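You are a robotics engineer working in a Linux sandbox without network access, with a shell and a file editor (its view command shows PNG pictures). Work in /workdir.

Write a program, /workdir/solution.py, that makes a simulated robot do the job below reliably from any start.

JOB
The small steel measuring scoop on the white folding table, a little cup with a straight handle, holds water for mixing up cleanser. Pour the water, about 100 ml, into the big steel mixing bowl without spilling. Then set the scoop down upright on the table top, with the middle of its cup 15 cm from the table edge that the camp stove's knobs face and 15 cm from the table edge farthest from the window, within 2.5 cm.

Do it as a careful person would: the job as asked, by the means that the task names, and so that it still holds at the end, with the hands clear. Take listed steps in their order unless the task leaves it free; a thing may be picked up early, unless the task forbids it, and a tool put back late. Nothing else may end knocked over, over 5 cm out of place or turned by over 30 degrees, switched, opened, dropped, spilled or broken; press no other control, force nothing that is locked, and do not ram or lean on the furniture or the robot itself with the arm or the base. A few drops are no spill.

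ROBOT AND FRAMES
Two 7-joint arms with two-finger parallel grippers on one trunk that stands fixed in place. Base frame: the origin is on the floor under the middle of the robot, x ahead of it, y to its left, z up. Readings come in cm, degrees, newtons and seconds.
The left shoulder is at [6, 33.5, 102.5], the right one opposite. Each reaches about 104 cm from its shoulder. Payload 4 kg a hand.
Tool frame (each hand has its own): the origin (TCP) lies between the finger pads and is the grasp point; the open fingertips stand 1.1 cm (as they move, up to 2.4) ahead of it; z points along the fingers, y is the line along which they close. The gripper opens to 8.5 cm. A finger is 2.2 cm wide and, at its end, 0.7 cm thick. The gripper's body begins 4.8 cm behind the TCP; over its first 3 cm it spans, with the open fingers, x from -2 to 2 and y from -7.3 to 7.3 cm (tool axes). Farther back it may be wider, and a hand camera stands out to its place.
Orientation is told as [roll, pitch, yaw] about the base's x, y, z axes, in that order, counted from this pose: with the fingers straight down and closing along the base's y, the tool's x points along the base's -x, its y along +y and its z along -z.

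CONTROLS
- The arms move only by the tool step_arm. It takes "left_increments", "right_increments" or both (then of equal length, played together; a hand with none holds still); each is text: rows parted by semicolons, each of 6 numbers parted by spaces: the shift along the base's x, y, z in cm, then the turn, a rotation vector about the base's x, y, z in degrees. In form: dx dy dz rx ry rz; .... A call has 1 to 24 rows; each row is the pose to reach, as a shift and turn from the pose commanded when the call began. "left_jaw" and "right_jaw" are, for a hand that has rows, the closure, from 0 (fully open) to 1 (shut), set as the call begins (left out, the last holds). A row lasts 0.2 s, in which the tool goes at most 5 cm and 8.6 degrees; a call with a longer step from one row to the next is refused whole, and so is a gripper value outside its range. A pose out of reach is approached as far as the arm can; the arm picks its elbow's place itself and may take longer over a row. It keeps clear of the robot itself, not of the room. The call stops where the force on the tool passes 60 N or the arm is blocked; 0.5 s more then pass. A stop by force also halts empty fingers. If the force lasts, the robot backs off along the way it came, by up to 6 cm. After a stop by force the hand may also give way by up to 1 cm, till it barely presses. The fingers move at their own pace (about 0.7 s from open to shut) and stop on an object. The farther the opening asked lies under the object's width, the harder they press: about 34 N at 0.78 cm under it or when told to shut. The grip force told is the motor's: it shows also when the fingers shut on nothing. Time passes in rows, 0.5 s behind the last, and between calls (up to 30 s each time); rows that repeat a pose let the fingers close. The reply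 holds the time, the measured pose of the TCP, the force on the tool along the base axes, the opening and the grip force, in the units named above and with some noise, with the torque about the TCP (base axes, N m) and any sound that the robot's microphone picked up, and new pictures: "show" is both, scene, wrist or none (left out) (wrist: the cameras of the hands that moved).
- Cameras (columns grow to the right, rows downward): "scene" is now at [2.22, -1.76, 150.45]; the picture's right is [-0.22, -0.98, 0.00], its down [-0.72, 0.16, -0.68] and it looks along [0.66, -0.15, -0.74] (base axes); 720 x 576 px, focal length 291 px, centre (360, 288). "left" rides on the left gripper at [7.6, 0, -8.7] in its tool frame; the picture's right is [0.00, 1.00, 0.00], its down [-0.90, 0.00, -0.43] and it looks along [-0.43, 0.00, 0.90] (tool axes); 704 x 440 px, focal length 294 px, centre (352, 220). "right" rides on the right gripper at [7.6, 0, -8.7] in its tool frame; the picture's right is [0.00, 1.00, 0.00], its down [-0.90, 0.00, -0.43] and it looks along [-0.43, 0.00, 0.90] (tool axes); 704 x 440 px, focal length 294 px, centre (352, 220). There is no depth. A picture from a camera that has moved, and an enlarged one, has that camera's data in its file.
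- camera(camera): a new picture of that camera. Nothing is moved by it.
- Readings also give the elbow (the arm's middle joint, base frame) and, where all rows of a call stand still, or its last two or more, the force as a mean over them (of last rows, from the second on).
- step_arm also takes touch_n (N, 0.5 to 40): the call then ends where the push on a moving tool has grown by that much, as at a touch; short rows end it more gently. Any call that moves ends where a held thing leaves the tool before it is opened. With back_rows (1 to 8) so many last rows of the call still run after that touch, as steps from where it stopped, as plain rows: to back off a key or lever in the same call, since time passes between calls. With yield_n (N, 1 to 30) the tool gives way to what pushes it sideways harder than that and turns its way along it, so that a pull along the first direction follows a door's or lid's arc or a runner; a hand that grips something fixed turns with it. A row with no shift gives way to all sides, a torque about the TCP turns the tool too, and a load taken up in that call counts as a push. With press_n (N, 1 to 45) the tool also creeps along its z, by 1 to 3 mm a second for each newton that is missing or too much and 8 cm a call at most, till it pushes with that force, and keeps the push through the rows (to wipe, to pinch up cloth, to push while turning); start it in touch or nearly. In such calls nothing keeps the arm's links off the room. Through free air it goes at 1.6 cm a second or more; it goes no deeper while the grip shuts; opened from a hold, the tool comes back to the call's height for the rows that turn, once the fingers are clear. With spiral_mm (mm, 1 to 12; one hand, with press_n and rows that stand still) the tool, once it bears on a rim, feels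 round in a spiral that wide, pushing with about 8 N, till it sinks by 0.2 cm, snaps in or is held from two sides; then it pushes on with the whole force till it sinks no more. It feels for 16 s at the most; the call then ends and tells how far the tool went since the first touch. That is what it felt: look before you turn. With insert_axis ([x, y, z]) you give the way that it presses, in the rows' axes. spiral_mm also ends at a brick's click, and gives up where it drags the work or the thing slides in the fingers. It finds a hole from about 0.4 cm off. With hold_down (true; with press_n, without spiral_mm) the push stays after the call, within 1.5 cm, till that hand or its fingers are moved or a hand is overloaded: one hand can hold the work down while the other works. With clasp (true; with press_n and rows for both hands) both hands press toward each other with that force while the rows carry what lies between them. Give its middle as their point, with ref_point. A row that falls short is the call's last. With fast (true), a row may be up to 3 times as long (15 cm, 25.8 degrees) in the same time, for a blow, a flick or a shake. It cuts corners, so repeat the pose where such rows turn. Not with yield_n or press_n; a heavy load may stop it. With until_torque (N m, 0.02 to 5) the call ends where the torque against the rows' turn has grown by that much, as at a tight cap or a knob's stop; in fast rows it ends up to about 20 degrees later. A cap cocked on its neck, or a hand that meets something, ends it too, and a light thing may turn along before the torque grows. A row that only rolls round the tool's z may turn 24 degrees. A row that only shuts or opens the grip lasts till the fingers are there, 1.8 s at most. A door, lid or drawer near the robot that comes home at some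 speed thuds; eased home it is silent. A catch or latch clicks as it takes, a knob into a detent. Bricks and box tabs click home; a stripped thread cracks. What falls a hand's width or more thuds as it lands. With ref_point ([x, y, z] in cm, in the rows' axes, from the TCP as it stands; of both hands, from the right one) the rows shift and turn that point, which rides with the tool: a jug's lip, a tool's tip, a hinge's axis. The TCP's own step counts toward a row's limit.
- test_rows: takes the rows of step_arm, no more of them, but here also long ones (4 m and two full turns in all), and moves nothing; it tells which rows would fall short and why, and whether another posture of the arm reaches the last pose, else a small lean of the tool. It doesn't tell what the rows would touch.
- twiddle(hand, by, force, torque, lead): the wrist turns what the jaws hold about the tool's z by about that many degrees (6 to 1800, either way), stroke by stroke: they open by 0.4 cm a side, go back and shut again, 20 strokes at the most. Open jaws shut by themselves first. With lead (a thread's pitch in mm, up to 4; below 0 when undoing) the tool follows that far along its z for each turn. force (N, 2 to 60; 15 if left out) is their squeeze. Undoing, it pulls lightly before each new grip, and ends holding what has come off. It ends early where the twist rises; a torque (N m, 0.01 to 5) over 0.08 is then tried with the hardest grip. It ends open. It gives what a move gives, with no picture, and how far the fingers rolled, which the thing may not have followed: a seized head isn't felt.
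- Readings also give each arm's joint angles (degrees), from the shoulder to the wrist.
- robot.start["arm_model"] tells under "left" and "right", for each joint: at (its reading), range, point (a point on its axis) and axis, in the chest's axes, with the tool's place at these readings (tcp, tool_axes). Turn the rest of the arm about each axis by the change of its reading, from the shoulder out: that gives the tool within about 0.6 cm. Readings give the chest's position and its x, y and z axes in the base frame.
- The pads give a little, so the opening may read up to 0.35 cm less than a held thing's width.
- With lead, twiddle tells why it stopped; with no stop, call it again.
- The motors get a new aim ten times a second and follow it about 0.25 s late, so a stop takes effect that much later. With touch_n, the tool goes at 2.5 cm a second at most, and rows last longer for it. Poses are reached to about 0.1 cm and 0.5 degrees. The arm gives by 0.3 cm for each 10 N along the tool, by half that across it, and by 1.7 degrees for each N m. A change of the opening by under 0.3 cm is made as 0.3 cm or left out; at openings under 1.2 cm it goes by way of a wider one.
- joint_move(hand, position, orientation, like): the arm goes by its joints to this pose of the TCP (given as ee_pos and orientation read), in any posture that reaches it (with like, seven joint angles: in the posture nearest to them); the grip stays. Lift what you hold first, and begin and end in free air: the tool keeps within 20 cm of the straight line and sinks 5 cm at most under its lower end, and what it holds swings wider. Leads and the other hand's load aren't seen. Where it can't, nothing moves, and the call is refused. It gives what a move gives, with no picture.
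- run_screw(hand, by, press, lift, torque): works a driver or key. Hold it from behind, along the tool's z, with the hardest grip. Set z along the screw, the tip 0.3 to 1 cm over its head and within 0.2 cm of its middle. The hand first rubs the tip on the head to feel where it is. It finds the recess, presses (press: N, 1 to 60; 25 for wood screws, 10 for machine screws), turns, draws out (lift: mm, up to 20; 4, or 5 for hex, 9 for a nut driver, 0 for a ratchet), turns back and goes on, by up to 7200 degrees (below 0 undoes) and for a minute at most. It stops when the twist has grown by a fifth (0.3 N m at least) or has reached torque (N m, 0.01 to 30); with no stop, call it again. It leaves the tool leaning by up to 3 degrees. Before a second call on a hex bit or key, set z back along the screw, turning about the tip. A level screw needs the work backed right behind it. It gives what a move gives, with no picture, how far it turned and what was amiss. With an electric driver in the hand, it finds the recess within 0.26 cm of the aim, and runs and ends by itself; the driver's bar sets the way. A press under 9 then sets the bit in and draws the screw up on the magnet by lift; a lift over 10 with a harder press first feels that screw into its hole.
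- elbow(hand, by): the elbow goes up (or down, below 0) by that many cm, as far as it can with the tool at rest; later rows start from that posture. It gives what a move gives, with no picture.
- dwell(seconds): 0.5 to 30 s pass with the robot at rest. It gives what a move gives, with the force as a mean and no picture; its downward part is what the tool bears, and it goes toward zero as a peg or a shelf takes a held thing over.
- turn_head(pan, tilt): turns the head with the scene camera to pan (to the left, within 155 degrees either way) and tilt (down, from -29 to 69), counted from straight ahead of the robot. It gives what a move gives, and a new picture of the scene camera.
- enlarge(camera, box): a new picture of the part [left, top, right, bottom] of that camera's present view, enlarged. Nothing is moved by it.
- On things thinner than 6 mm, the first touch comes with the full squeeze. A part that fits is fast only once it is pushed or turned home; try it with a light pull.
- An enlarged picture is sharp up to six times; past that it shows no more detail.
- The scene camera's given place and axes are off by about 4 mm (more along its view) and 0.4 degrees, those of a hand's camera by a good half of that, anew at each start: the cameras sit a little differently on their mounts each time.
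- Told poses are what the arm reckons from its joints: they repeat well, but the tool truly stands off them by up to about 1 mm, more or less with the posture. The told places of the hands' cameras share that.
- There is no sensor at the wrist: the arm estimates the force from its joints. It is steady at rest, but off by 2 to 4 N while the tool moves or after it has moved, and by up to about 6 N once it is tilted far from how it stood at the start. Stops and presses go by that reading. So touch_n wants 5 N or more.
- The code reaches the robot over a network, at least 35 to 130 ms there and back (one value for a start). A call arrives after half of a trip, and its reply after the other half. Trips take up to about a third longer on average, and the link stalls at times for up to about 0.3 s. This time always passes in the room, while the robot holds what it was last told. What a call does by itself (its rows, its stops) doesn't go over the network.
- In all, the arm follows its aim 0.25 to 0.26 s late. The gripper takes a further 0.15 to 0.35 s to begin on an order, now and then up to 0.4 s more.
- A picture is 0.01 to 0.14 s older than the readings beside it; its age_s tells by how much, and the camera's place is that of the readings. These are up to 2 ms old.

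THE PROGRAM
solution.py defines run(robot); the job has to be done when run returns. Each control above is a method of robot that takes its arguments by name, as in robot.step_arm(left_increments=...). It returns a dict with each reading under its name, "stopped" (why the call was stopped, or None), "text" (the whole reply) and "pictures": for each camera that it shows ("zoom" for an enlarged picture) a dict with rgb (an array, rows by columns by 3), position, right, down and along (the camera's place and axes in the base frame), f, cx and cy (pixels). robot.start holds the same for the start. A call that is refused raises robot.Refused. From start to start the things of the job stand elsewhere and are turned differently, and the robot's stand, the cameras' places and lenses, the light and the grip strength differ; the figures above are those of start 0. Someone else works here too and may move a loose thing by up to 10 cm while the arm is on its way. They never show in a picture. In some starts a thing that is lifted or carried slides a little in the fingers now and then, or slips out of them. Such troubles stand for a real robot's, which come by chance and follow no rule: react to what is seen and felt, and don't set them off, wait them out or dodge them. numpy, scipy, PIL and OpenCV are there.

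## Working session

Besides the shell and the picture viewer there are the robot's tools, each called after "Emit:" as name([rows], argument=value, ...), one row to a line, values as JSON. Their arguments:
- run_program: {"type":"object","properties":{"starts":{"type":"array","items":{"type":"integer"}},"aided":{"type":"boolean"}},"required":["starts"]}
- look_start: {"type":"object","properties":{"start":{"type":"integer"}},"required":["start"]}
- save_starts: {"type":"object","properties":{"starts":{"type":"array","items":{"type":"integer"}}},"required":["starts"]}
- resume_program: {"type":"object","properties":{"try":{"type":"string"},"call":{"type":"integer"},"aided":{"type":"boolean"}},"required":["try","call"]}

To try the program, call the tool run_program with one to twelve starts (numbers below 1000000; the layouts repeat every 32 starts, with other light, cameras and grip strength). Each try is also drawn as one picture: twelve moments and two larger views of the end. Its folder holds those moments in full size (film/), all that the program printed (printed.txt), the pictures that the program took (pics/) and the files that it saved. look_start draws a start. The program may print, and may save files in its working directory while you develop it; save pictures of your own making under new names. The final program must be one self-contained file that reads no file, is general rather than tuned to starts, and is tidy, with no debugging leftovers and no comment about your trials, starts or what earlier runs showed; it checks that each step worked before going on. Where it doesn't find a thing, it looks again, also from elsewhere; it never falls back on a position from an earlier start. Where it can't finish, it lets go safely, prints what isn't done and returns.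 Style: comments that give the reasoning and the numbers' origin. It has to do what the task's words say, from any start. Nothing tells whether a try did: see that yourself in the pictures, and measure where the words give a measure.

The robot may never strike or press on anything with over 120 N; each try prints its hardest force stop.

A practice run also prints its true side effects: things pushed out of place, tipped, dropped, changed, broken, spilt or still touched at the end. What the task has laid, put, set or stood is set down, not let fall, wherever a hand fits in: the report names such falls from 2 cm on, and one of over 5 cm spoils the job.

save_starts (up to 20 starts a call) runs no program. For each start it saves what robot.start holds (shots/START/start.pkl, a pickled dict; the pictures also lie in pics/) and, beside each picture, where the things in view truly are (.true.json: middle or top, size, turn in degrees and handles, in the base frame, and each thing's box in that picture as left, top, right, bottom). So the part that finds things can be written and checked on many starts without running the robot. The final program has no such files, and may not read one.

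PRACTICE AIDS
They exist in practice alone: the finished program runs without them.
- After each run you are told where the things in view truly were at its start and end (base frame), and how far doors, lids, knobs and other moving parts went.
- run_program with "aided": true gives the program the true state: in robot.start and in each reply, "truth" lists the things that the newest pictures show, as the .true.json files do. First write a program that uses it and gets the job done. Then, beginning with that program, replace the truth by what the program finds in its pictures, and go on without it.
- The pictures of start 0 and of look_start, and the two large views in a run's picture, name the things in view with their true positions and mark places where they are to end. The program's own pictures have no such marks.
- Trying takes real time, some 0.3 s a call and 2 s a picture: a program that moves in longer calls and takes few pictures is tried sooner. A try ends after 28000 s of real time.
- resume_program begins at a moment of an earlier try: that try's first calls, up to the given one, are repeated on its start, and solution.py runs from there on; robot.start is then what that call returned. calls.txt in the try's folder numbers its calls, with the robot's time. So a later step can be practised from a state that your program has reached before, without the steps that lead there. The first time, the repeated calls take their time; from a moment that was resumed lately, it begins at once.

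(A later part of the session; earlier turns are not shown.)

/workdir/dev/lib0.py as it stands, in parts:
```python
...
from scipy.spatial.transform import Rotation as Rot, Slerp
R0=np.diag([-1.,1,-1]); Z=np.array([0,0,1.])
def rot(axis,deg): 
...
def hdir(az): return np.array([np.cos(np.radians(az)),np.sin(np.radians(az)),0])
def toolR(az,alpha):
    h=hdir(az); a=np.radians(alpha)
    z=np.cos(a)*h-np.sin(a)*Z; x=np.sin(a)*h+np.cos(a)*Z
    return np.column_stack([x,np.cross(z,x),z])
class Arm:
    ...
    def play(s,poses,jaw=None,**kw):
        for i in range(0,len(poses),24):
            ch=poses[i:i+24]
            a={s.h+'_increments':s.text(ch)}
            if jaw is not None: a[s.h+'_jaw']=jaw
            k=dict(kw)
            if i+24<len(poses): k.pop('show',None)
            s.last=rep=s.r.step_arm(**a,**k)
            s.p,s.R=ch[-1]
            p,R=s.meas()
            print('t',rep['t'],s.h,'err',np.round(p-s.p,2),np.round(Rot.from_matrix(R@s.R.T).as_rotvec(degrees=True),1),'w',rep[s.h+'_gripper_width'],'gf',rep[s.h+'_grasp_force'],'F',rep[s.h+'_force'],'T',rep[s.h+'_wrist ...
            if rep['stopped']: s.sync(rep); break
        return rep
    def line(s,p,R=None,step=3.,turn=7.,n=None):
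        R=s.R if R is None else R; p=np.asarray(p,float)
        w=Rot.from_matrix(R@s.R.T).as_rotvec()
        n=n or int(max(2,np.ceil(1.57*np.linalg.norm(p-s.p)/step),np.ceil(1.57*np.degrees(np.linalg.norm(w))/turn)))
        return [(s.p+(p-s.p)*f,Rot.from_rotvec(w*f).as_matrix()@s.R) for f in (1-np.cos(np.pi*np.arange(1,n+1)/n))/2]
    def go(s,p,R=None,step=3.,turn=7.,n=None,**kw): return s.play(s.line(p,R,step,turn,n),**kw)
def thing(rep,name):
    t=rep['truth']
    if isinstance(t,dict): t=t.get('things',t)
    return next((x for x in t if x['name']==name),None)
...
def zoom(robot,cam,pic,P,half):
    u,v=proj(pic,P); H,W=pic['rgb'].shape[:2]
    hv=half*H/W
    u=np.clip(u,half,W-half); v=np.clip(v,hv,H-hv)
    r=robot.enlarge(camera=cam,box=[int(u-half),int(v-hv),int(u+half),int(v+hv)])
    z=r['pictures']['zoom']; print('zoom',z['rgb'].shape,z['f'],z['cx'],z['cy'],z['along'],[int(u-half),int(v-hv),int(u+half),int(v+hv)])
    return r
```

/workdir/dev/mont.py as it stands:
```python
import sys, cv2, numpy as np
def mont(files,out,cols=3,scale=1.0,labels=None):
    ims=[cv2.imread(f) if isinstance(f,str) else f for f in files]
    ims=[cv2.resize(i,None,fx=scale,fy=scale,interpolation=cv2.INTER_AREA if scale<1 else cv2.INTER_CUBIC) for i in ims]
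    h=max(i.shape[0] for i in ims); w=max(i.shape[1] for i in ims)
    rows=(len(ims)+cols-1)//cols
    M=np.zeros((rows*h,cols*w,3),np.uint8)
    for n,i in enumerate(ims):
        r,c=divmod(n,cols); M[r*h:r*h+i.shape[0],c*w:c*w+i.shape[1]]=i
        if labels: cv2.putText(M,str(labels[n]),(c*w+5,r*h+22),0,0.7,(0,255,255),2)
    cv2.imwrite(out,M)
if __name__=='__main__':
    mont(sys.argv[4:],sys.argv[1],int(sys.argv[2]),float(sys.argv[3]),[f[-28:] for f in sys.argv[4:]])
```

View /workdir/dev/m1.png

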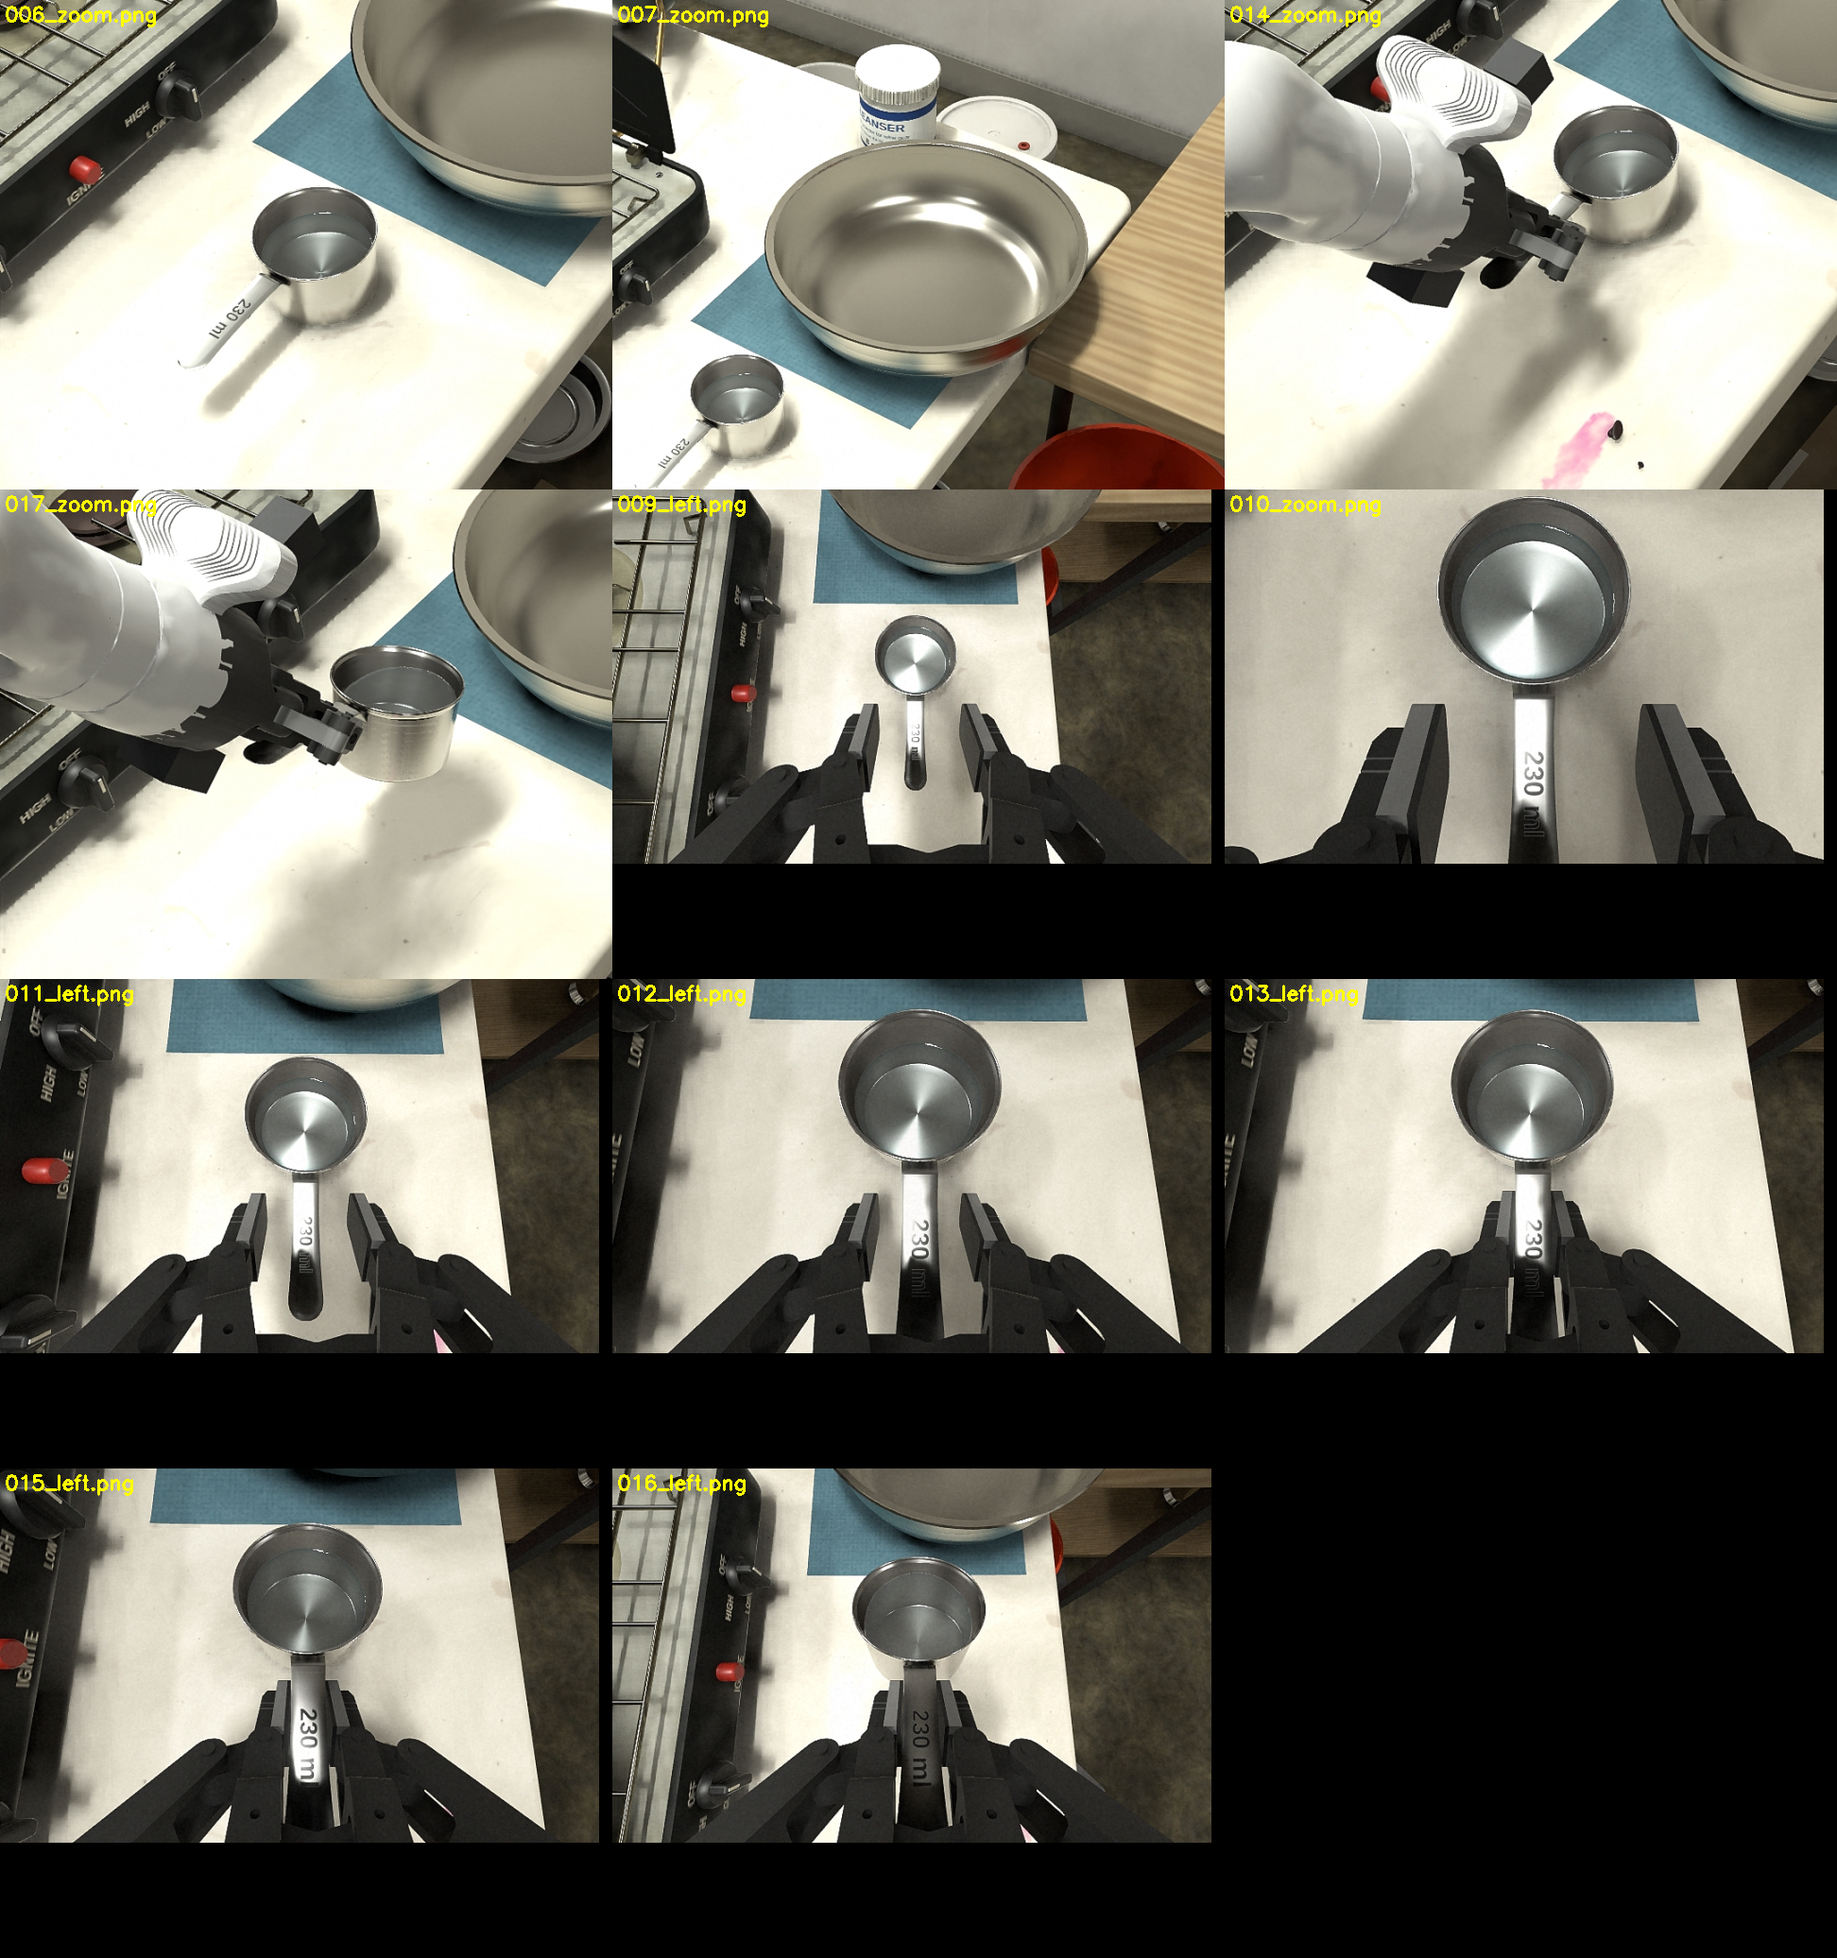

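```bash
cd /workdir; cat > dev/pv.py <<'E'
import json, cv2, numpy as np
def load(f):
    p=json.load(open(f.replace('.png','.json')))
    for k in ('position','right','down','along'): p[k]=np.array(p[k],float)
    p['rgb']=cv2.imread(f)[:,:,::-1].copy(); return p
def proj(pic,P):
    d=np.asarray(P,float)-pic['position']; z=d@pic['along']
    return np.stack([pic['cx']+pic['f']*(d@pic['right'])/z,pic['cy']+pic['f']*(d@pic['down'])/z],-1)
def rect(pic,o,a,b,ra,rb,res):
    A=np.arange(ra[0],ra[1],res); B=np.arange(rb[0],rb[1],res)
    P=np.asarray(o,float)+A[None,:,None]*np.asarray(a)+B[:,None,None]*np.asarray(b)
    uv=(proj(pic,P)-0.5).astype(np.float32)
    return cv2.remap(pic['rgb'],uv[...,0],uv[...,1],cv2.INTER_CUBIC)
E
python3 - <<'E'
import sys; sys.path.insert(0,'dev')
from pv import *
from mont import mont
h=np.array([.7071,-.7071,0]); s=np.array([.7071,.7071,0])
cup=np.array([63.3,1.6,79.1])+4.35*h
out=[]
for n in ('009_left','010_zoom','011_left','012_left','006_zoom'):
    p=load(f'runs/003_start0/pics/{n}.png')
    im=rect(p,cup,-h,s,(-5,14),(-4.5,4.5),0.02)[:,:,::-1].copy()
    for x in range(-5,14): cv2.line(im,((x+5)*50,0),((x+5)*50,450),(0,0,255) if x%5==0 else (0,200,0),1) if False else [cv2.circle(im,((x+5)*50,int((y+4.5)*50)),2,(0,0,255) if x%5==0 else (0,200,0),-1) for y in range(-4,5)]
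    out.append(im)
mont(out,'dev/m1.png',2)
E
```

```text
(no output)
```

View /workdir/dev/m1.png

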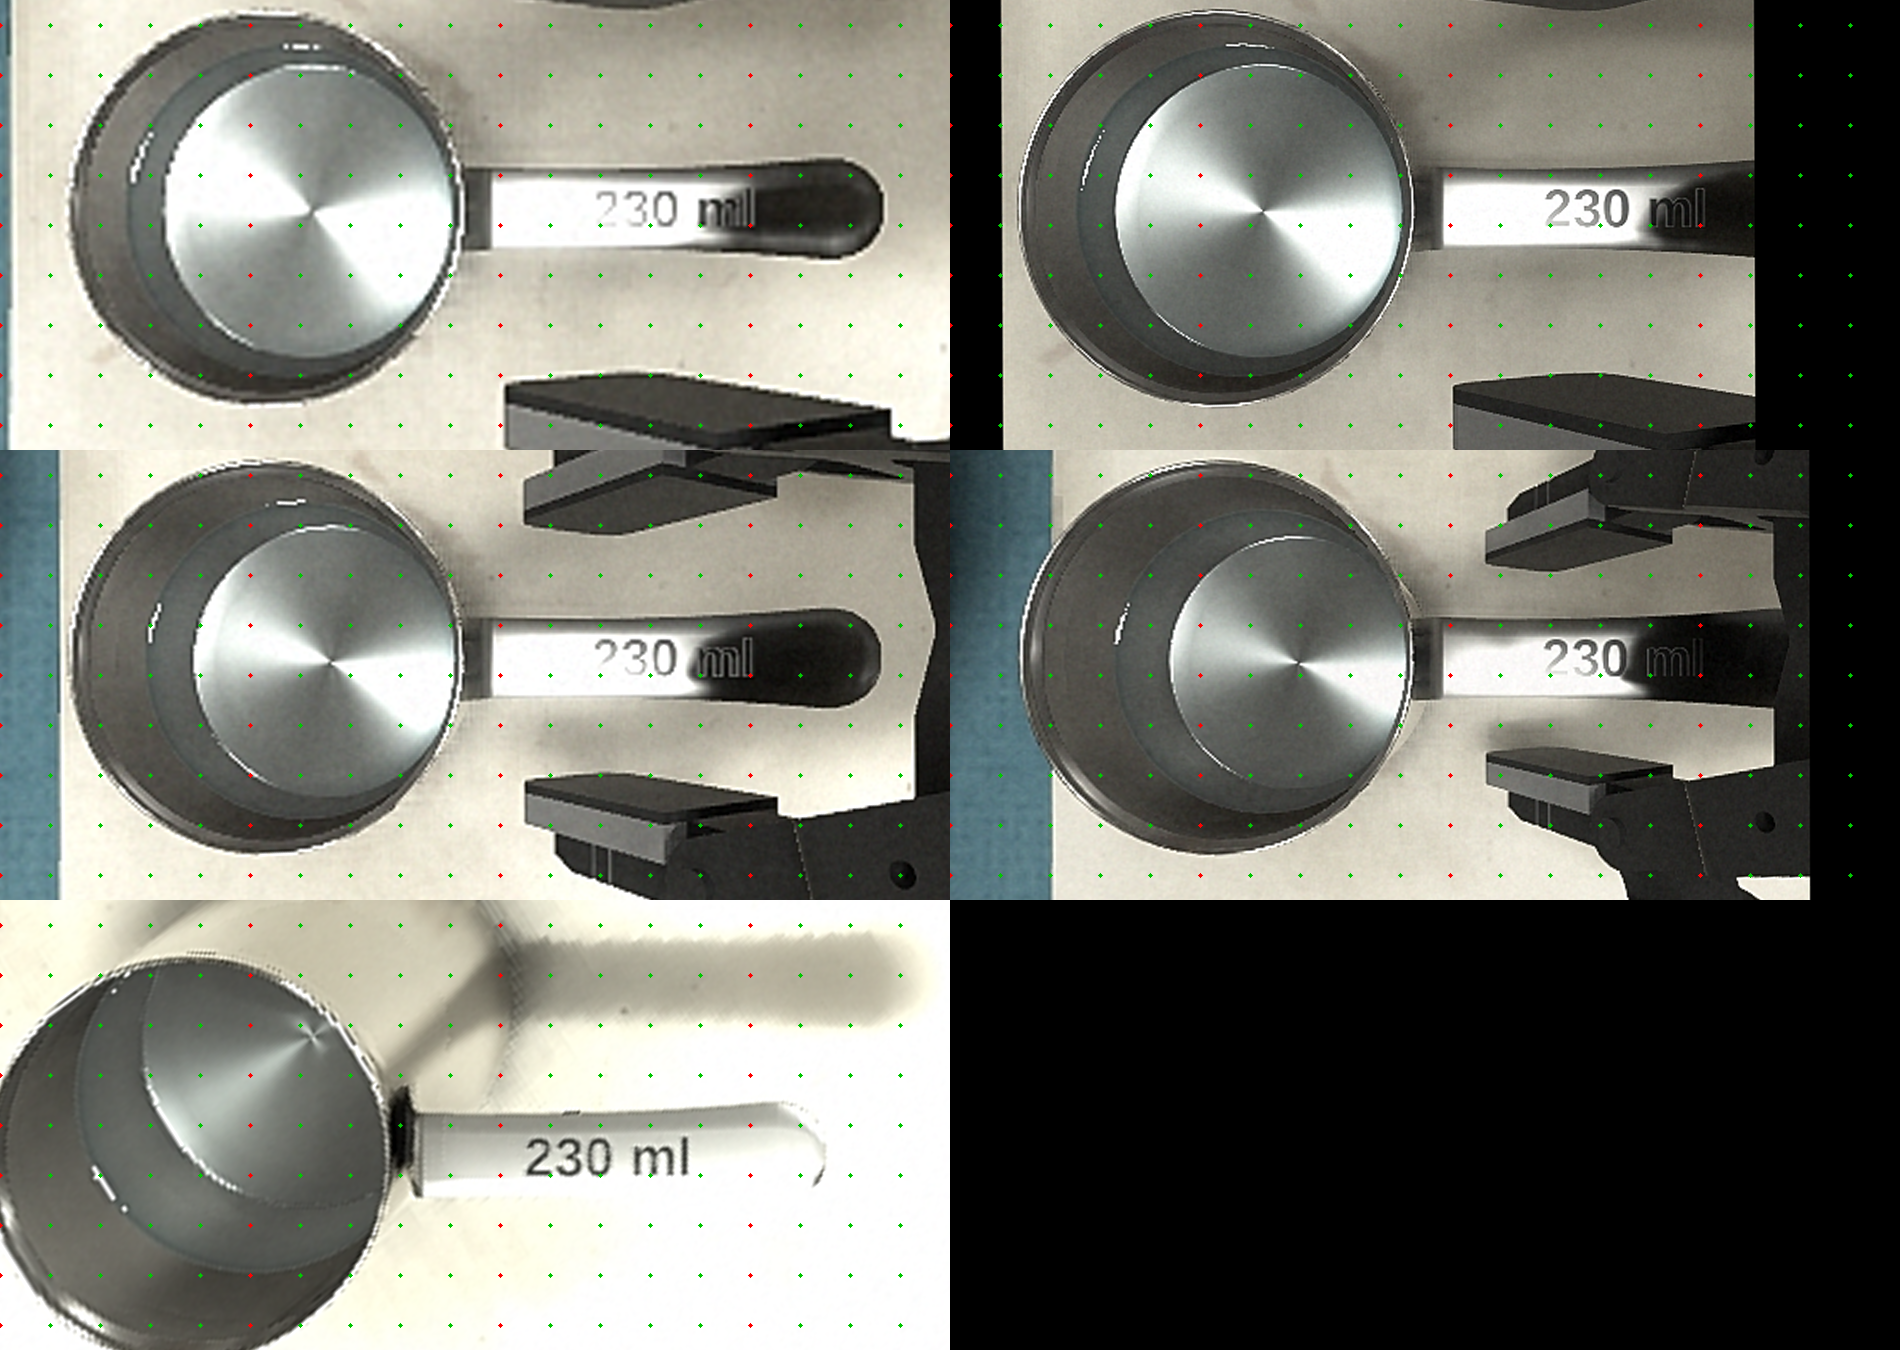

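```bash
cd /workdir; cat dev/lib0.py > solution.py; cat >> solution.py <<'E'
def cupstate(rep):
    c=thing(rep,'measuring cup'); return c['centre'],c['yaw'],'tilt',c['tilt'],c['foot_top_z'],c['handles']
def run(robot):
    st=robot.start
    L=Arm(robot,'left'); Rr=Arm(robot,'right')
    Rr.go([30,-55,112])
    L.go([42,17,112],toolR(-45,90),jaw=0.5)
    rep=st
    for al,r,dz in [(90,5.8,0),(90,7,0.5),(70,6.3,0),(55,6.7,0),(55,11,0),(40,7,0),(35,7,0),(30,7.2,0)]:
        c=thing(rep,'measuring cup')
        az=c['yaw']-180; h=hdir(az)
        cup=np.array(c['centre'])+4.35*h; cup[2]=79.2
        R=toolR(az,al); g=cup-r*h; g[2]=79.0+dz
        print('=====',al,r,dz)
        L.go(g+6*Z,R,jaw=0.55)
        rep=L.go(g,R,step=1,touch_n=8)
        rep=L.play([(L.p,L.R)]*2,jaw=1.0)
        print('closed',cupstate(rep))
        rep=L.go(g+1.5*Z,R,step=0.5,show='scene')
        print('lift',cupstate(rep))
        rep=robot.dwell(seconds=3)
        print('dwell',cupstate(rep))
        rep=L.go(g,R,step=0.5)
        print('down',cupstate(rep))
        rep=L.play([(L.p,L.R)]*2,jaw=0.55)
        rep=L.go(g+6*Z,R,show='scene')
        print('free',cupstate(rep))
E
```

```text
(no output)
```

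Emit:
run_program(starts=[0,12], aided=true)

```text
start 0: the program ran to its end; ended at 142 s after 67 calls; force stops 0; side effects: none; picture: runs/004_start0/film.png
truly, at the start (base frame, cm): measuring cup middle [63.3, 1.6, 76.6], turned 135.0 degrees; steel mixing bowl middle [79.1, -20.8, 77.9], turned -45.0 degrees; glass pot lid middle [75.9, 34.5, 103.9], turned -97.0 degrees; berry skin middle [49.1, 1.3, 74.2], turned -5.0 degrees; left burner knob middle [68.3, 19.0, 78.8], turned to 0.0 degrees (shut 0.0, open 160.0)
truly, at the end (base frame, cm): measuring cup middle [63.4, 1.6, 76.6], turned 135.0 degrees; steel mixing bowl middle [79.1, -20.8, 77.9], turned -45.0 degrees; igniter button middle [74.9, 12.7, 79.2], slid to -0.0 (shut 0.0, open 0.6); left burner knob middle [68.3, 19.0, 78.8], turned to 0.0 degrees (shut 0.0, open 160.0); right burner knob middle [81.1, 6.2, 78.8], turned to 0.0 degrees (shut 0.0, open 160.0); shop towel middle [81.2, -16.4, 74.0], its own corners [[62.8, -15.7, 74.1], [81.9, -34.7, 74.2], [99.6, -17.1, 74.1], [80.5, 2.0, 74.1]], 100% lying open; stove grate middle [82.9, 27.4, 81.4], turned -45.0 degrees; camp stove middle [83.3, 26.8, 78.6], turned -45.0 degrees; stock pot middle [75.9, 34.3, 92.0], turned -45.0 degrees; glass pot lid middle [75.9, 34.5, 103.9], turned -97.0 degrees; right wind shield middle [104.7, 11.4, 90.5], turned to 0.0 degrees (shut 90.0, open 0.0)
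truly, parts that move: left burner knob turns from 0 (shut) to 160 (open) degrees: 0 at the start, 0 to 0 on the way, 0 at the end; igniter button slides from 0 (shut) to 6 (open) mm: -0 at the start, -0 to -0 on the way, -0 at the end; right burner knob turns from 0 (shut) to 160 (open) degrees: 0 at the start, 0 to 0 on the way, 0 at the end; right wind shield turns from 90 (shut) to 0 (open) degrees: 0 at the start, 0 to 0 on the way, 0 at the end
 [ 0.   -0.04  0.  ] [0.3 0.  0.1] w 1.81 gf 33.3 F [-0.8, -3.9, -3.3] T [0.22, -0.2, 0.24] q [-2.8, 55.9, -28.7, 116.2, 15.5, -34.9, 24.3] None
lift ([63.4, 1.7, 78.1], 135.0, 'tilt', 0, [75.5, 80.7], [[59.9, 5.1, 80.5]])
dwell ([63.4, 1.6, 78.1], 135.0, 'tilt', 0, [75.5, 80.7], [[59.9, 5.1, 80.5]])
t 123.3 left err [ 0.02 -0.07 -0.02] [ 0.1 -0.1  0.1] w 1.81 gf 33.4 F [0.1, -2.7, -0.8] T [0.29, 0.01, 0.3] q [-3.3, 58.5, -29.2, 115.9, 14.8, -36.6, 26.8] None
down ([63.4, 1.6, 76.6], 135.0, 'tilt', 0, [74.0, 79.2], [[59.9, 5.1, 79.0]])
t 124.7 left err [ 0.01 -0.02 -0.03] [-0.1  0.1  0. ] w 3.81 gf 0.0 F [0.1, -3.6, -0.8] T [0.17, -0.17, 0.26] q [-3.7, 58.7, -29.5, 115.8, 15.3, -36.3, 26.6] None
t 126.1 left err [ 0.01 -0.02 -0.01] [-0.   0.   0.1] w 3.81 gf 0.0 F [-0.2, -3.7, -0.8] T [0.18, -0.27, 0.23] q [-5.2, 50.1, -32.3, 116.6, 13.9, -29.3, 23.6] None
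free ([63.4, 1.6, 76.6], 135.0, 'tilt', 0, [74.0, 79.2], [[59.9, 5.1, 79.0]])
===== 30 7.2 0
t 127.1 left err [ 0.06 -0.08  0.07] [-0.1 -0.2  0.1] w 3.81 gf 0.1 F [-1.0, -2.5, -0.7] T [0.0, -0.26, 0.31] q [-7.1, 53.6, -33.0, 119.0, 17.2, -38.2, 24.7] None
t 130.4 left err [ 0.08 -0.03 -0.03] [-0.1 -0.2  0.1] w 3.81 gf 0.0 F [0.3, -4.0, -1.4] T [0.03, -0.26, 0.43] q [-5.4, 62.5, -29.8, 117.6, 19.2, -44.9, 27.4] None
t 132.0 left err [ 0.06 -0.07 -0.05] [-0.1 -0.1 -0. ] w 1.81 gf 33.3 F [-0.3, -4.6, -1.3] T [0.05, -0.29, 0.49] q [-5.4, 62.5, -29.8, 117.5, 19.3, -44.8, 27.4] None
closed ([63.4, 1.6, 76.6], 135.0, 'tilt', 0, [74.0, 79.2], [[59.9, 5.1, 79.0]])
t 133.6 left err [-0.01  0.01 -0.07] [ 0.  -0.   0.1] w 1.81 gf 33.9 F [-0.7, -3.9, -3.2] T [0.07, -0.16, 0.39] q [-5.6, 60.1, -30.4, 118.2, 18.6, -43.3, 26.7] None
lift ([63.3, 1.7, 78.1], 135.0, 'tilt', 0, [75.4, 80.7], [[59.9, 5.1, 80.5]])
dwell ([63.3, 1.7, 78.1], 135.0, 'tilt', 0, [75.5, 80.7], [[59.9, 5.1, 80.5]])
t 138.9 left err [ 0.02 -0.05 -0.01] [-0.  -0.1  0.1] w 1.81 gf 33.5 F [-1.1, -3.9, -2.1] T [0.21, -0.1, 0.7] q [-5.2, 62.3, -29.7, 117.6, 19.1, -44.7, 27.3] None
down ([63.4, 1.6, 76.6], 135.0, 'tilt', 0, [74.0, 79.3], [[59.9, 5.1, 79.0]])
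t 140.3 left err [ 0.02 -0.04 -0.01] [-0.  -0.1  0.1] w 3.81 gf 0.0 F [-1.5, -2.9, -0.7] T [0.0, -0.22, 0.6] q [-5.2, 62.3, -29.7, 117.6, 19.1, -44.7, 27.3] None
t 141.7 left err [ 0.04 -0.04  0.05] [ 0.1 -0.1  0.1] w 3.81 gf 0.0 F [-0.4, -3.2, -0.6] T [0.07, -0.18, 0.32] q [-6.7, 53.2, -32.5, 119.0, 17.4, -38.1, 24.1] None
free ([63.4, 1.6, 76.6], 135.0, 'tilt', 0, [74.0, 79.2], [[59.9, 5.1, 79.0]])

start 12: the program ran to its end; ended at 142 s after 67 calls; force stops 0; side effects: none; picture: runs/004_start12/film.png
truly, at the start (base frame, cm): measuring cup middle [70.7, 2.0, 76.6], turned 135.0 degrees; steel mixing bowl middle [86.2, -20.9, 77.9], turned -45.0 degrees; glass pot lid middle [82.9, 34.4, 103.9], turned -97.0 degrees; left burner knob middle [75.4, 18.9, 78.8], turned to 0.0 degrees (shut 0.0, open 160.0); left wind shield middle [73.1, 50.9, 90.1], turned to 0.0 degrees (shut 90.0, open 0.0); stock pot middle [83.0, 34.3, 92.0], turned -45.0 degrees; berry skin middle [56.2, 1.3, 74.2], turned -5.0 degrees
truly, at the end (base frame, cm): measuring cup middle [71.1, 2.2, 76.6], turned 134.0 degrees; steel mixing bowl middle [86.2, -20.9, 77.9], turned -45.0 degrees; igniter button middle [82.0, 12.7, 79.2], slid to -0.0 (shut 0.0, open 0.6); left burner knob middle [75.4, 18.9, 78.8], turned to 0.0 degrees (shut 0.0, open 160.0); berry skin middle [56.2, 1.3, 74.2], turned -5.0 degrees; right burner knob middle [88.2, 6.1, 78.8], turned to 0.0 degrees (shut 0.0, open 160.0); shop towel middle [88.2, -16.4, 74.0], its own corners [[69.9, -15.7, 74.1], [89.0, -34.8, 74.2], [106.6, -17.1, 74.1], [87.5, 2.0, 74.1]], 100% lying open; stove grate middle [90.0, 27.3, 81.4], turned -45.0 degrees; camp stove middle [90.4, 26.7,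 78.6], turned -45.0 degrees; stock pot middle [83.0, 34.3, 92.0], turned -45.0 degrees; glass pot lid middle [82.9, 34.4, 103.9], turned -97.0 degrees; right wind shield middle [111.7, 11.3, 90.5], turned to 0.0 degrees (shut 90.0, open 0.0)
truly, parts that move: left burner knob turns from 0 (shut) to 160 (open) degrees: 0 at the start, 0 to 0 on the way, 0 at the end; left wind shield turns from 90 (shut) to 0 (open) degrees: 0 at the start, 0 to 0 on the way, 0 at the end; igniter button slides from 0 (shut) to 6 (open) mm: -0 at the start, -0 to -0 on the way, -0 at the end; right burner knob turns from 0 (shut) to 160 (open) degrees: 0 at the start, 0 to 0 on the way, 0 at the end; right wind shield turns from 90 (shut) to 0 (open) degrees: 0 at the start, 0 to 0 on the way, 0 at the end
])
t 118.7 left err [0.   0.05 0.07] [0.2 0.1 0.2] w 1.79 gf 32.0 F [-3.0, 2.6, -2.8] T [0.17, -0.22, 0.06] q [-10.2, 62.1, -37.5, 101.1, 16.6, -19.7, 31.3] None
lift ([71.1, 2.2, 78.2], 134.0, 'tilt', 0, [75.5, 80.8], [[67.7, 5.7, 80.6]])
dwell ([71.1, 2.2, 78.1], 134.0, 'tilt', 0, [75.5, 80.8], [[67.7, 5.7, 80.6]])
t 123.8 left err [-0.02  0.01 -0.01] [0.1 0.  0.2] w 1.79 gf 31.8 F [-1.9, 2.7, -1.3] T [0.28, 0.0, -0.03] q [-9.8, 64.1, -37.0, 100.8, 17.3, -21.1, 31.7] None
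down ([71.0, 2.2, 76.6], 134.0, 'tilt', 0, [74.0, 79.3], [[67.7, 5.7, 79.0]])
t 125.2 left err [-0.03  0.01  0.  ] [0.1 0.  0.2] w 3.8 gf 0.1 F [-2.6, 3.1, 0.4] T [0.15, -0.11, 0.02] q [-9.8, 64.1, -37.0, 100.8, 17.3, -21.1, 31.7] None
t 126.6 left err [0.03 0.03 0.08] [0.2 0.1 0.2] w 3.84 gf 0.0 F [-2.1, 4.2, -1.9] T [-0.19, -0.36, -0.14] q [-11.0, 56.7, -39.2, 101.4, 15.5, -15.2, 29.4] None
free ([71.0, 2.2, 76.6], 134.0, 'tilt', 0, [74.0, 79.2], [[67.7, 5.7, 79.0]])
===== 30 7.2 0
t 127.6 left err [ 0.01 -0.03  0.07] [-0.   0.2 -0.2] w 3.8 gf 0.0 F [-2.4, 2.7, -0.2] T [0.2, -0.15, 0.03] q [-14.5, 60.4, -42.2, 103.9, 19.6, -22.0, 30.5] None
t 130.9 left err [-0.    0.02  0.04] [-0.1  0.2 -0.1] w 3.8 gf 0.2 F [-2.4, 3.5, 0.6] T [0.15, -0.08, -0.08] q [-13.8, 68.4, -40.5, 102.6, 21.3, -26.8, 34.1] None
t 132.4 left err [-0.02 -0.    0.03] [-0.1  0.3 -0.2] w 1.79 gf 31.1 F [-2.5, 3.3, 0.8] T [0.12, -0.04, -0.06] q [-13.9, 68.4, -40.6, 102.6, 21.4, -26.8, 34.0] None
closed ([71.1, 2.2, 76.6], 134.0, 'tilt', 0, [74.0, 79.2], [[67.7, 5.7, 79.0]])
t 134.0 left err [ 0.03  0.01 -0.02] [ 0.2  0.1 -0.2] w 1.79 gf 31.4 F [-2.2, 4.1, -2.8] T [-0.01, -0.2, -0.19] q [-13.8, 66.3, -40.7, 103.1, 20.5, -26.0, 33.6] None
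lift ([71.1, 2.2, 78.1], 134.0, 'tilt', 0, [75.4, 80.7], [[67.7, 5.7, 80.5]])
dwell ([71.1, 2.2, 78.0], 134.0, 'tilt', 0, [75.4, 80.7], [[67.8, 5.7, 80.4]])
t 139.3 left err [0.02 0.04 0.06] [ 0.1 -0.  -0.1] w 1.79 gf 31.3 F [-1.7, 3.1, -0.8] T [0.22, 0.03, 0.06] q [-13.6, 68.2, -40.2, 102.7, 21.3, -27.2, 34.0] None
down ([71.1, 2.2, 76.6], 134.0, 'tilt', 0, [74.0, 79.3], [[67.7, 5.7, 79.0]])
t 140.7 left err [0.02 0.04 0.06] [ 0.1 -0.  -0.2] w 3.84 gf 0.1 F [-2.1, 2.9, 0.1] T [0.15, -0.11, 0.08] q [-13.6, 68.2, -40.1, 102.7, 21.3, -27.2, 34.0] None
t 142.0 left err [0.03 0.02 0.04] [ 0.2 -0.  -0.1] w 3.84 gf 0.0 F [-1.6, 3.4, -0.9] T [0.06, -0.21, -0.06] q [-14.6, 60.5, -42.3, 104.0, 19.0, -22.1, 31.5] None
free ([71.1, 2.2, 76.6], 134.0, 'tilt', 0, [74.0, 79.2], [[67.7, 5.7, 79.0]])
```

```bash
cd /workdir; for s in 0 12; do grep -E "^(=====|closed|lift|dwell|down)|gf 3" runs/004_start$s/printed.txt | awk '/^t /{match($0,/w [0-9.]+ gf [0-9.]+/); w=substr($0,RSTART,RLENGTH); next} {print $0, w}' | grep -v '^down'; done
```

```text
===== 90 5.8 0 
closed ([63.3, 1.6, 76.6], 135.0, 'tilt', 0, [74.0, 79.2], [[59.8, 5.0, 79.0]]) w 1.73 gf 34.1
lift ([63.3, 1.6, 78.0], 135.0, 'tilt', 0, [75.4, 80.7], [[59.8, 5.0, 80.5]]) w 1.73 gf 33.4
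dwell ([63.3, 1.6, 78.0], 135.0, 'tilt', 1, [75.3, 80.7], [[59.8, 5.0, 80.5]]) w 1.73 gf 33.4
===== 90 7 0.5 w 1.73 gf 34.0
closed ([63.3, 1.6, 76.6], 136.0, 'tilt', 0, [74.0, 79.2], [[59.9, 5.0, 79.0]]) w 1.81 gf 33.8
lift ([63.2, 1.7, 77.9], 135.0, 'tilt', 2, [75.0, 80.9], [[59.8, 5.1, 80.5]]) w 1.81 gf 33.7
dwell ([63.0, 1.9, 77.6], 135.0, 'tilt', 8, [73.9, 81.4], [[59.8, 5.0, 80.7]]) w 1.81 gf 33.7
===== 70 6.3 0 w 1.81 gf 33.5
closed ([63.3, 1.6, 76.6], 135.0, 'tilt', 0, [74.0, 79.2], [[59.9, 5.0, 79.0]]) w 1.76 gf 33.8
lift ([63.3, 1.6, 78.1], 135.0, 'tilt', 0, [75.5, 80.7], [[59.8, 5.0, 80.5]]) w 1.76 gf 34.0
dwell ([63.3, 1.6, 78.1], 135.0, 'tilt', 0, [75.4, 80.7], [[59.8, 5.0, 80.5]]) w 1.76 gf 34.0
===== 55 6.7 0 w 1.76 gf 33.9
closed ([63.4, 1.6, 76.6], 135.0, 'tilt', 0, [74.0, 79.2], [[59.9, 5.0, 79.0]]) w 1.76 gf 34.0
lift ([63.1, 1.8, 77.6], 135.0, 'tilt', 8, [73.9, 81.4], [[60.0, 5.0, 80.7]]) w 1.76 gf 33.8
dwell ([63.1, 1.8, 77.6], 135.0, 'tilt', 8, [73.9, 81.4], [[60.0, 5.0, 80.7]]) w 1.76 gf 33.8
===== 55 11 0 w 1.76 gf 34.3
closed ([63.3, 1.6, 76.6], 135.0, 'tilt', 0, [74.0, 79.2], [[59.9, 5.1, 79.0]]) w 1.97 gf 33.7
lift ([63.1, 1.8, 77.4], 135.0, 'tilt', 6, [73.9, 80.9], [[59.9, 5.0, 80.3]]) w 1.97 gf 33.9
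dwell ([63.1, 1.8, 77.4], 135.0, 'tilt', 6, [73.9, 80.8], [[59.9, 5.0, 80.3]]) w 1.97 gf 33.9
===== 40 7 0 w 1.97 gf 34.6
closed ([63.3, 1.6, 76.6], 135.0, 'tilt', 0, [74.0, 79.2], [[59.9, 5.1, 79.0]]) w 1.81 gf 33.1
lift ([63.3, 1.6, 78.1], 135.0, 'tilt', 0, [75.5, 80.8], [[59.8, 5.0, 80.5]]) w 1.81 gf 33.7
dwell ([63.3, 1.6, 78.1], 135.0, 'tilt', 0, [75.5, 80.7], [[59.8, 5.0, 80.5]]) w 1.81 gf 33.7
===== 35 7 0 w 1.81 gf 33.2
closed ([63.3, 1.7, 76.6], 135.0, 'tilt', 0, [74.0, 79.2], [[59.9, 5.1, 79.0]]) w 1.81 gf 33.6
lift ([63.4, 1.7, 78.1], 135.0, 'tilt', 0, [75.5, 80.7], [[59.9, 5.1, 80.5]]) w 1.81 gf 33.3
dwell ([63.4, 1.6, 78.1], 135.0, 'tilt', 0, [75.5, 80.7], [[59.9, 5.1, 80.5]]) w 1.81 gf 33.3
===== 30 7.2 0 w 1.81 gf 33.4
closed ([63.4, 1.6, 76.6], 135.0, 'tilt', 0, [74.0, 79.2], [[59.9, 5.1, 79.0]]) w 1.81 gf 33.3
lift ([63.3, 1.7, 78.1], 135.0, 'tilt', 0, [75.4, 80.7], [[59.9, 5.1, 80.5]]) w 1.81 gf 33.9
dwell ([63.3, 1.7, 78.1], 135.0, 'tilt', 0, [75.5, 80.7], [[59.9, 5.1, 80.5]]) w 1.81 gf 33.9
===== 90 5.8 0 
closed ([70.7, 2.0, 76.6], 134.0, 'tilt', 0, [74.0, 79.2], [[67.3, 5.5, 79.0]]) w 1.73 gf 31.9
lift ([70.7, 2.0, 78.1], 134.0, 'tilt', 0, [75.4, 80.7], [[67.3, 5.5, 80.5]]) w 1.73 gf 32.1
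dwell ([70.7, 2.0, 78.1], 134.0, 'tilt', 0, [75.4, 80.7], [[67.3, 5.5, 80.5]]) w 1.73 gf 32.1
===== 90 7 0.5 w 1.73 gf 31.9
closed ([70.7, 2.1, 76.6], 134.0, 'tilt', 0, [74.0, 79.2], [[67.4, 5.6, 79.0]]) w 1.79 gf 31.9
lift ([70.6, 2.3, 77.8], 134.0, 'tilt', 6, [74.4, 81.2], [[67.4, 5.6, 80.6]]) w 1.79 gf 31.8
dwell ([70.5, 2.3, 77.7], 134.0, 'tilt', 6, [74.2, 81.1], [[67.4, 5.6, 80.6]]) w 1.79 gf 31.8
===== 70 6.3 0 w 1.79 gf 31.7
closed ([70.8, 2.1, 76.6], 133.0, 'tilt', 0, [74.0, 79.2], [[67.5, 5.7, 79.0]]) w 1.77 gf 31.8
lift ([70.8, 2.1, 78.1], 133.0, 'tilt', 0, [75.4, 80.7], [[67.5, 5.7, 80.5]]) w 1.77 gf 32.1
dwell ([70.8, 2.1, 78.1], 133.0, 'tilt', 0, [75.4, 80.7], [[67.5, 5.6, 80.5]]) w 1.77 gf 32.1
===== 55 6.7 0 w 1.77 gf 31.8
closed ([70.8, 2.1, 76.6], 133.0, 'tilt', 0, [74.0, 79.2], [[67.5, 5.6, 79.0]]) w 1.79 gf 31.3
lift ([70.9, 2.1, 78.2], 134.0, 'tilt', 0, [75.6, 80.9], [[67.6, 5.6, 80.6]]) w 1.79 gf 31.6
dwell ([70.9, 2.1, 78.1], 134.0, 'tilt', 0, [75.5, 80.8], [[67.5, 5.6, 80.5]]) w 1.79 gf 31.6
===== 55 11 0 w 1.79 gf 31.3
closed ([70.9, 2.0, 76.6], 134.0, 'tilt', 0, [74.0, 79.2], [[67.5, 5.5, 79.0]]) w 1.96 gf 32.0
lift ([70.7, 2.2, 77.4], 134.0, 'tilt', 6, [73.9, 80.8], [[67.5, 5.6, 80.2]]) w 1.96 gf 31.7
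dwell ([70.7, 2.2, 77.3], 134.0, 'tilt', 6, [73.9, 80.8], [[67.5, 5.6, 80.2]]) w 1.96 gf 31.7
===== 40 7 0 w 1.96 gf 32.0
closed ([71.0, 2.1, 76.6], 134.0, 'tilt', 0, [74.0, 79.2], [[67.6, 5.6, 79.0]]) w 1.84 gf 31.4
lift ([71.0, 2.1, 78.1], 134.0, 'tilt', 0, [75.5, 80.8], [[67.7, 5.6, 80.5]]) w 1.84 gf 30.8
dwell ([71.0, 2.1, 78.1], 134.0, 'tilt', 0, [75.4, 80.7], [[67.6, 5.6, 80.5]]) w 1.84 gf 30.8
===== 35 7 0 w 1.84 gf 31.3
closed ([71.0, 2.1, 76.6], 134.0, 'tilt', 0, [74.0, 79.2], [[67.7, 5.6, 79.0]]) w 1.79 gf 31.8
lift ([71.1, 2.2, 78.2], 134.0, 'tilt', 0, [75.5, 80.8], [[67.7, 5.7, 80.6]]) w 1.79 gf 32.0
dwell ([71.1, 2.2, 78.1], 134.0, 'tilt', 0, [75.5, 80.8], [[67.7, 5.7, 80.6]]) w 1.79 gf 32.0
===== 30 7.2 0 w 1.79 gf 31.8
closed ([71.1, 2.2, 76.6], 134.0, 'tilt', 0, [74.0, 79.2], [[67.7, 5.7, 79.0]]) w 1.79 gf 31.1
lift ([71.1, 2.2, 78.1], 134.0, 'tilt', 0, [75.4, 80.7], [[67.7, 5.7, 80.5]]) w 1.79 gf 31.4
dwell ([71.1, 2.2, 78.0], 134.0, 'tilt', 0, [75.4, 80.7], [[67.8, 5.7, 80.4]]) w 1.79 gf 31.4
```

```bash
cd /workdir; sed -i "s/^            print('t',rep/            if VERB: print('t',rep/" dev/lib0.py; sed -i "s/^R0=np.diag/VERB=True\nR0=np.diag/" dev/lib0.py; cat dev/lib0.py > solution.py; cat >> solution.py <<'E'
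VERB=False
def cs(rep):
    c=thing(rep,'measuring cup'); return c['tilt'],c['foot_top_z'][0]
def run(robot):
    st=robot.start
    L=Arm(robot,'left'); Rr=Arm(robot,'right')
    Rr.go([30,-55,112])
    L.go([42,17,112],toolR(-45,90),jaw=0.5)
    rep=st
    tests=[(al,r0+dr,dz) for al,r0 in [(90,5.4),(70,6.0),(55,6.4),(45,6.6),(35,6.8)] for dr,dz in [(0,0),(1,0),(2,0),(0.3,-0.6),(0,0.8)]]
    for al,r,dz in tests:
        c=thing(rep,'measuring cup')
        az=c['yaw']-180; h=hdir(az)
        cup=np.array(c['centre'])+4.3*h; cup[2]=79.2
        R=toolR(az,al); g=cup-r*h; g[2]=79.0+dz
        L.go(g+4*Z,R,jaw=0.55)
        rep=L.go(g,R,step=2)
        rep=L.play([(L.p,L.R)]*2,jaw=1.0)
        w=rep['left_gripper_width'],rep['left_grasp_force']
        a=cs(L.go(g+2*Z,R,step=0.6))
        b=cs(robot.dwell(seconds=4))
        rep=L.go(g,R,step=1)
        rep=L.play([(L.p,L.R)]*2,jaw=0.55)
        print('==',al,round(r,1),dz,w,a,b)
        rep=L.go(g+4*Z,R)
    L.go(g+8*Z,R,jaw=0)
    for al,z,back in [(90,77.3,0),(65,77.3,0),(65,77.3,1.0),(55,77.5,0.5),(65,76.5,0.5)]:
        c=thing(rep,'measuring cup')
        az=c['yaw']-180; h=hdir(az)
        cup=np.array(c['centre'])+4.3*h; cup[2]=79.2
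        R=toolR(az,al); g=cup-back*h; g[2]=z
        L.go(g+6*Z,R,jaw=0,show='wrist')
        rep=L.go(g,R,step=1,touch_n=8,show='wrist')
        print(rep['stopped'],thing(rep,'measuring cup'))
        rep=L.play([(L.p,L.R)]*2,jaw=1.0,show='wrist')
        w=rep['left_gripper_width'],rep['left_grasp_force']
        print(thing(rep,'measuring cup'))
        a=cs(L.go(g+2*Z,R,step=0.6,show='scene'))
        zoom(robot,'scene',L.last['pictures']['scene'],g,60)
        b=cs(robot.dwell(seconds=4))
        rep=L.go(g,R,step=1)
        rep=L.play([(L.p,L.R)]*2,jaw=0)
        print('== body',al,z,back,w,a,b)
        rep=L.go(g+6*Z,R)
E
```

```text
(no output)
```

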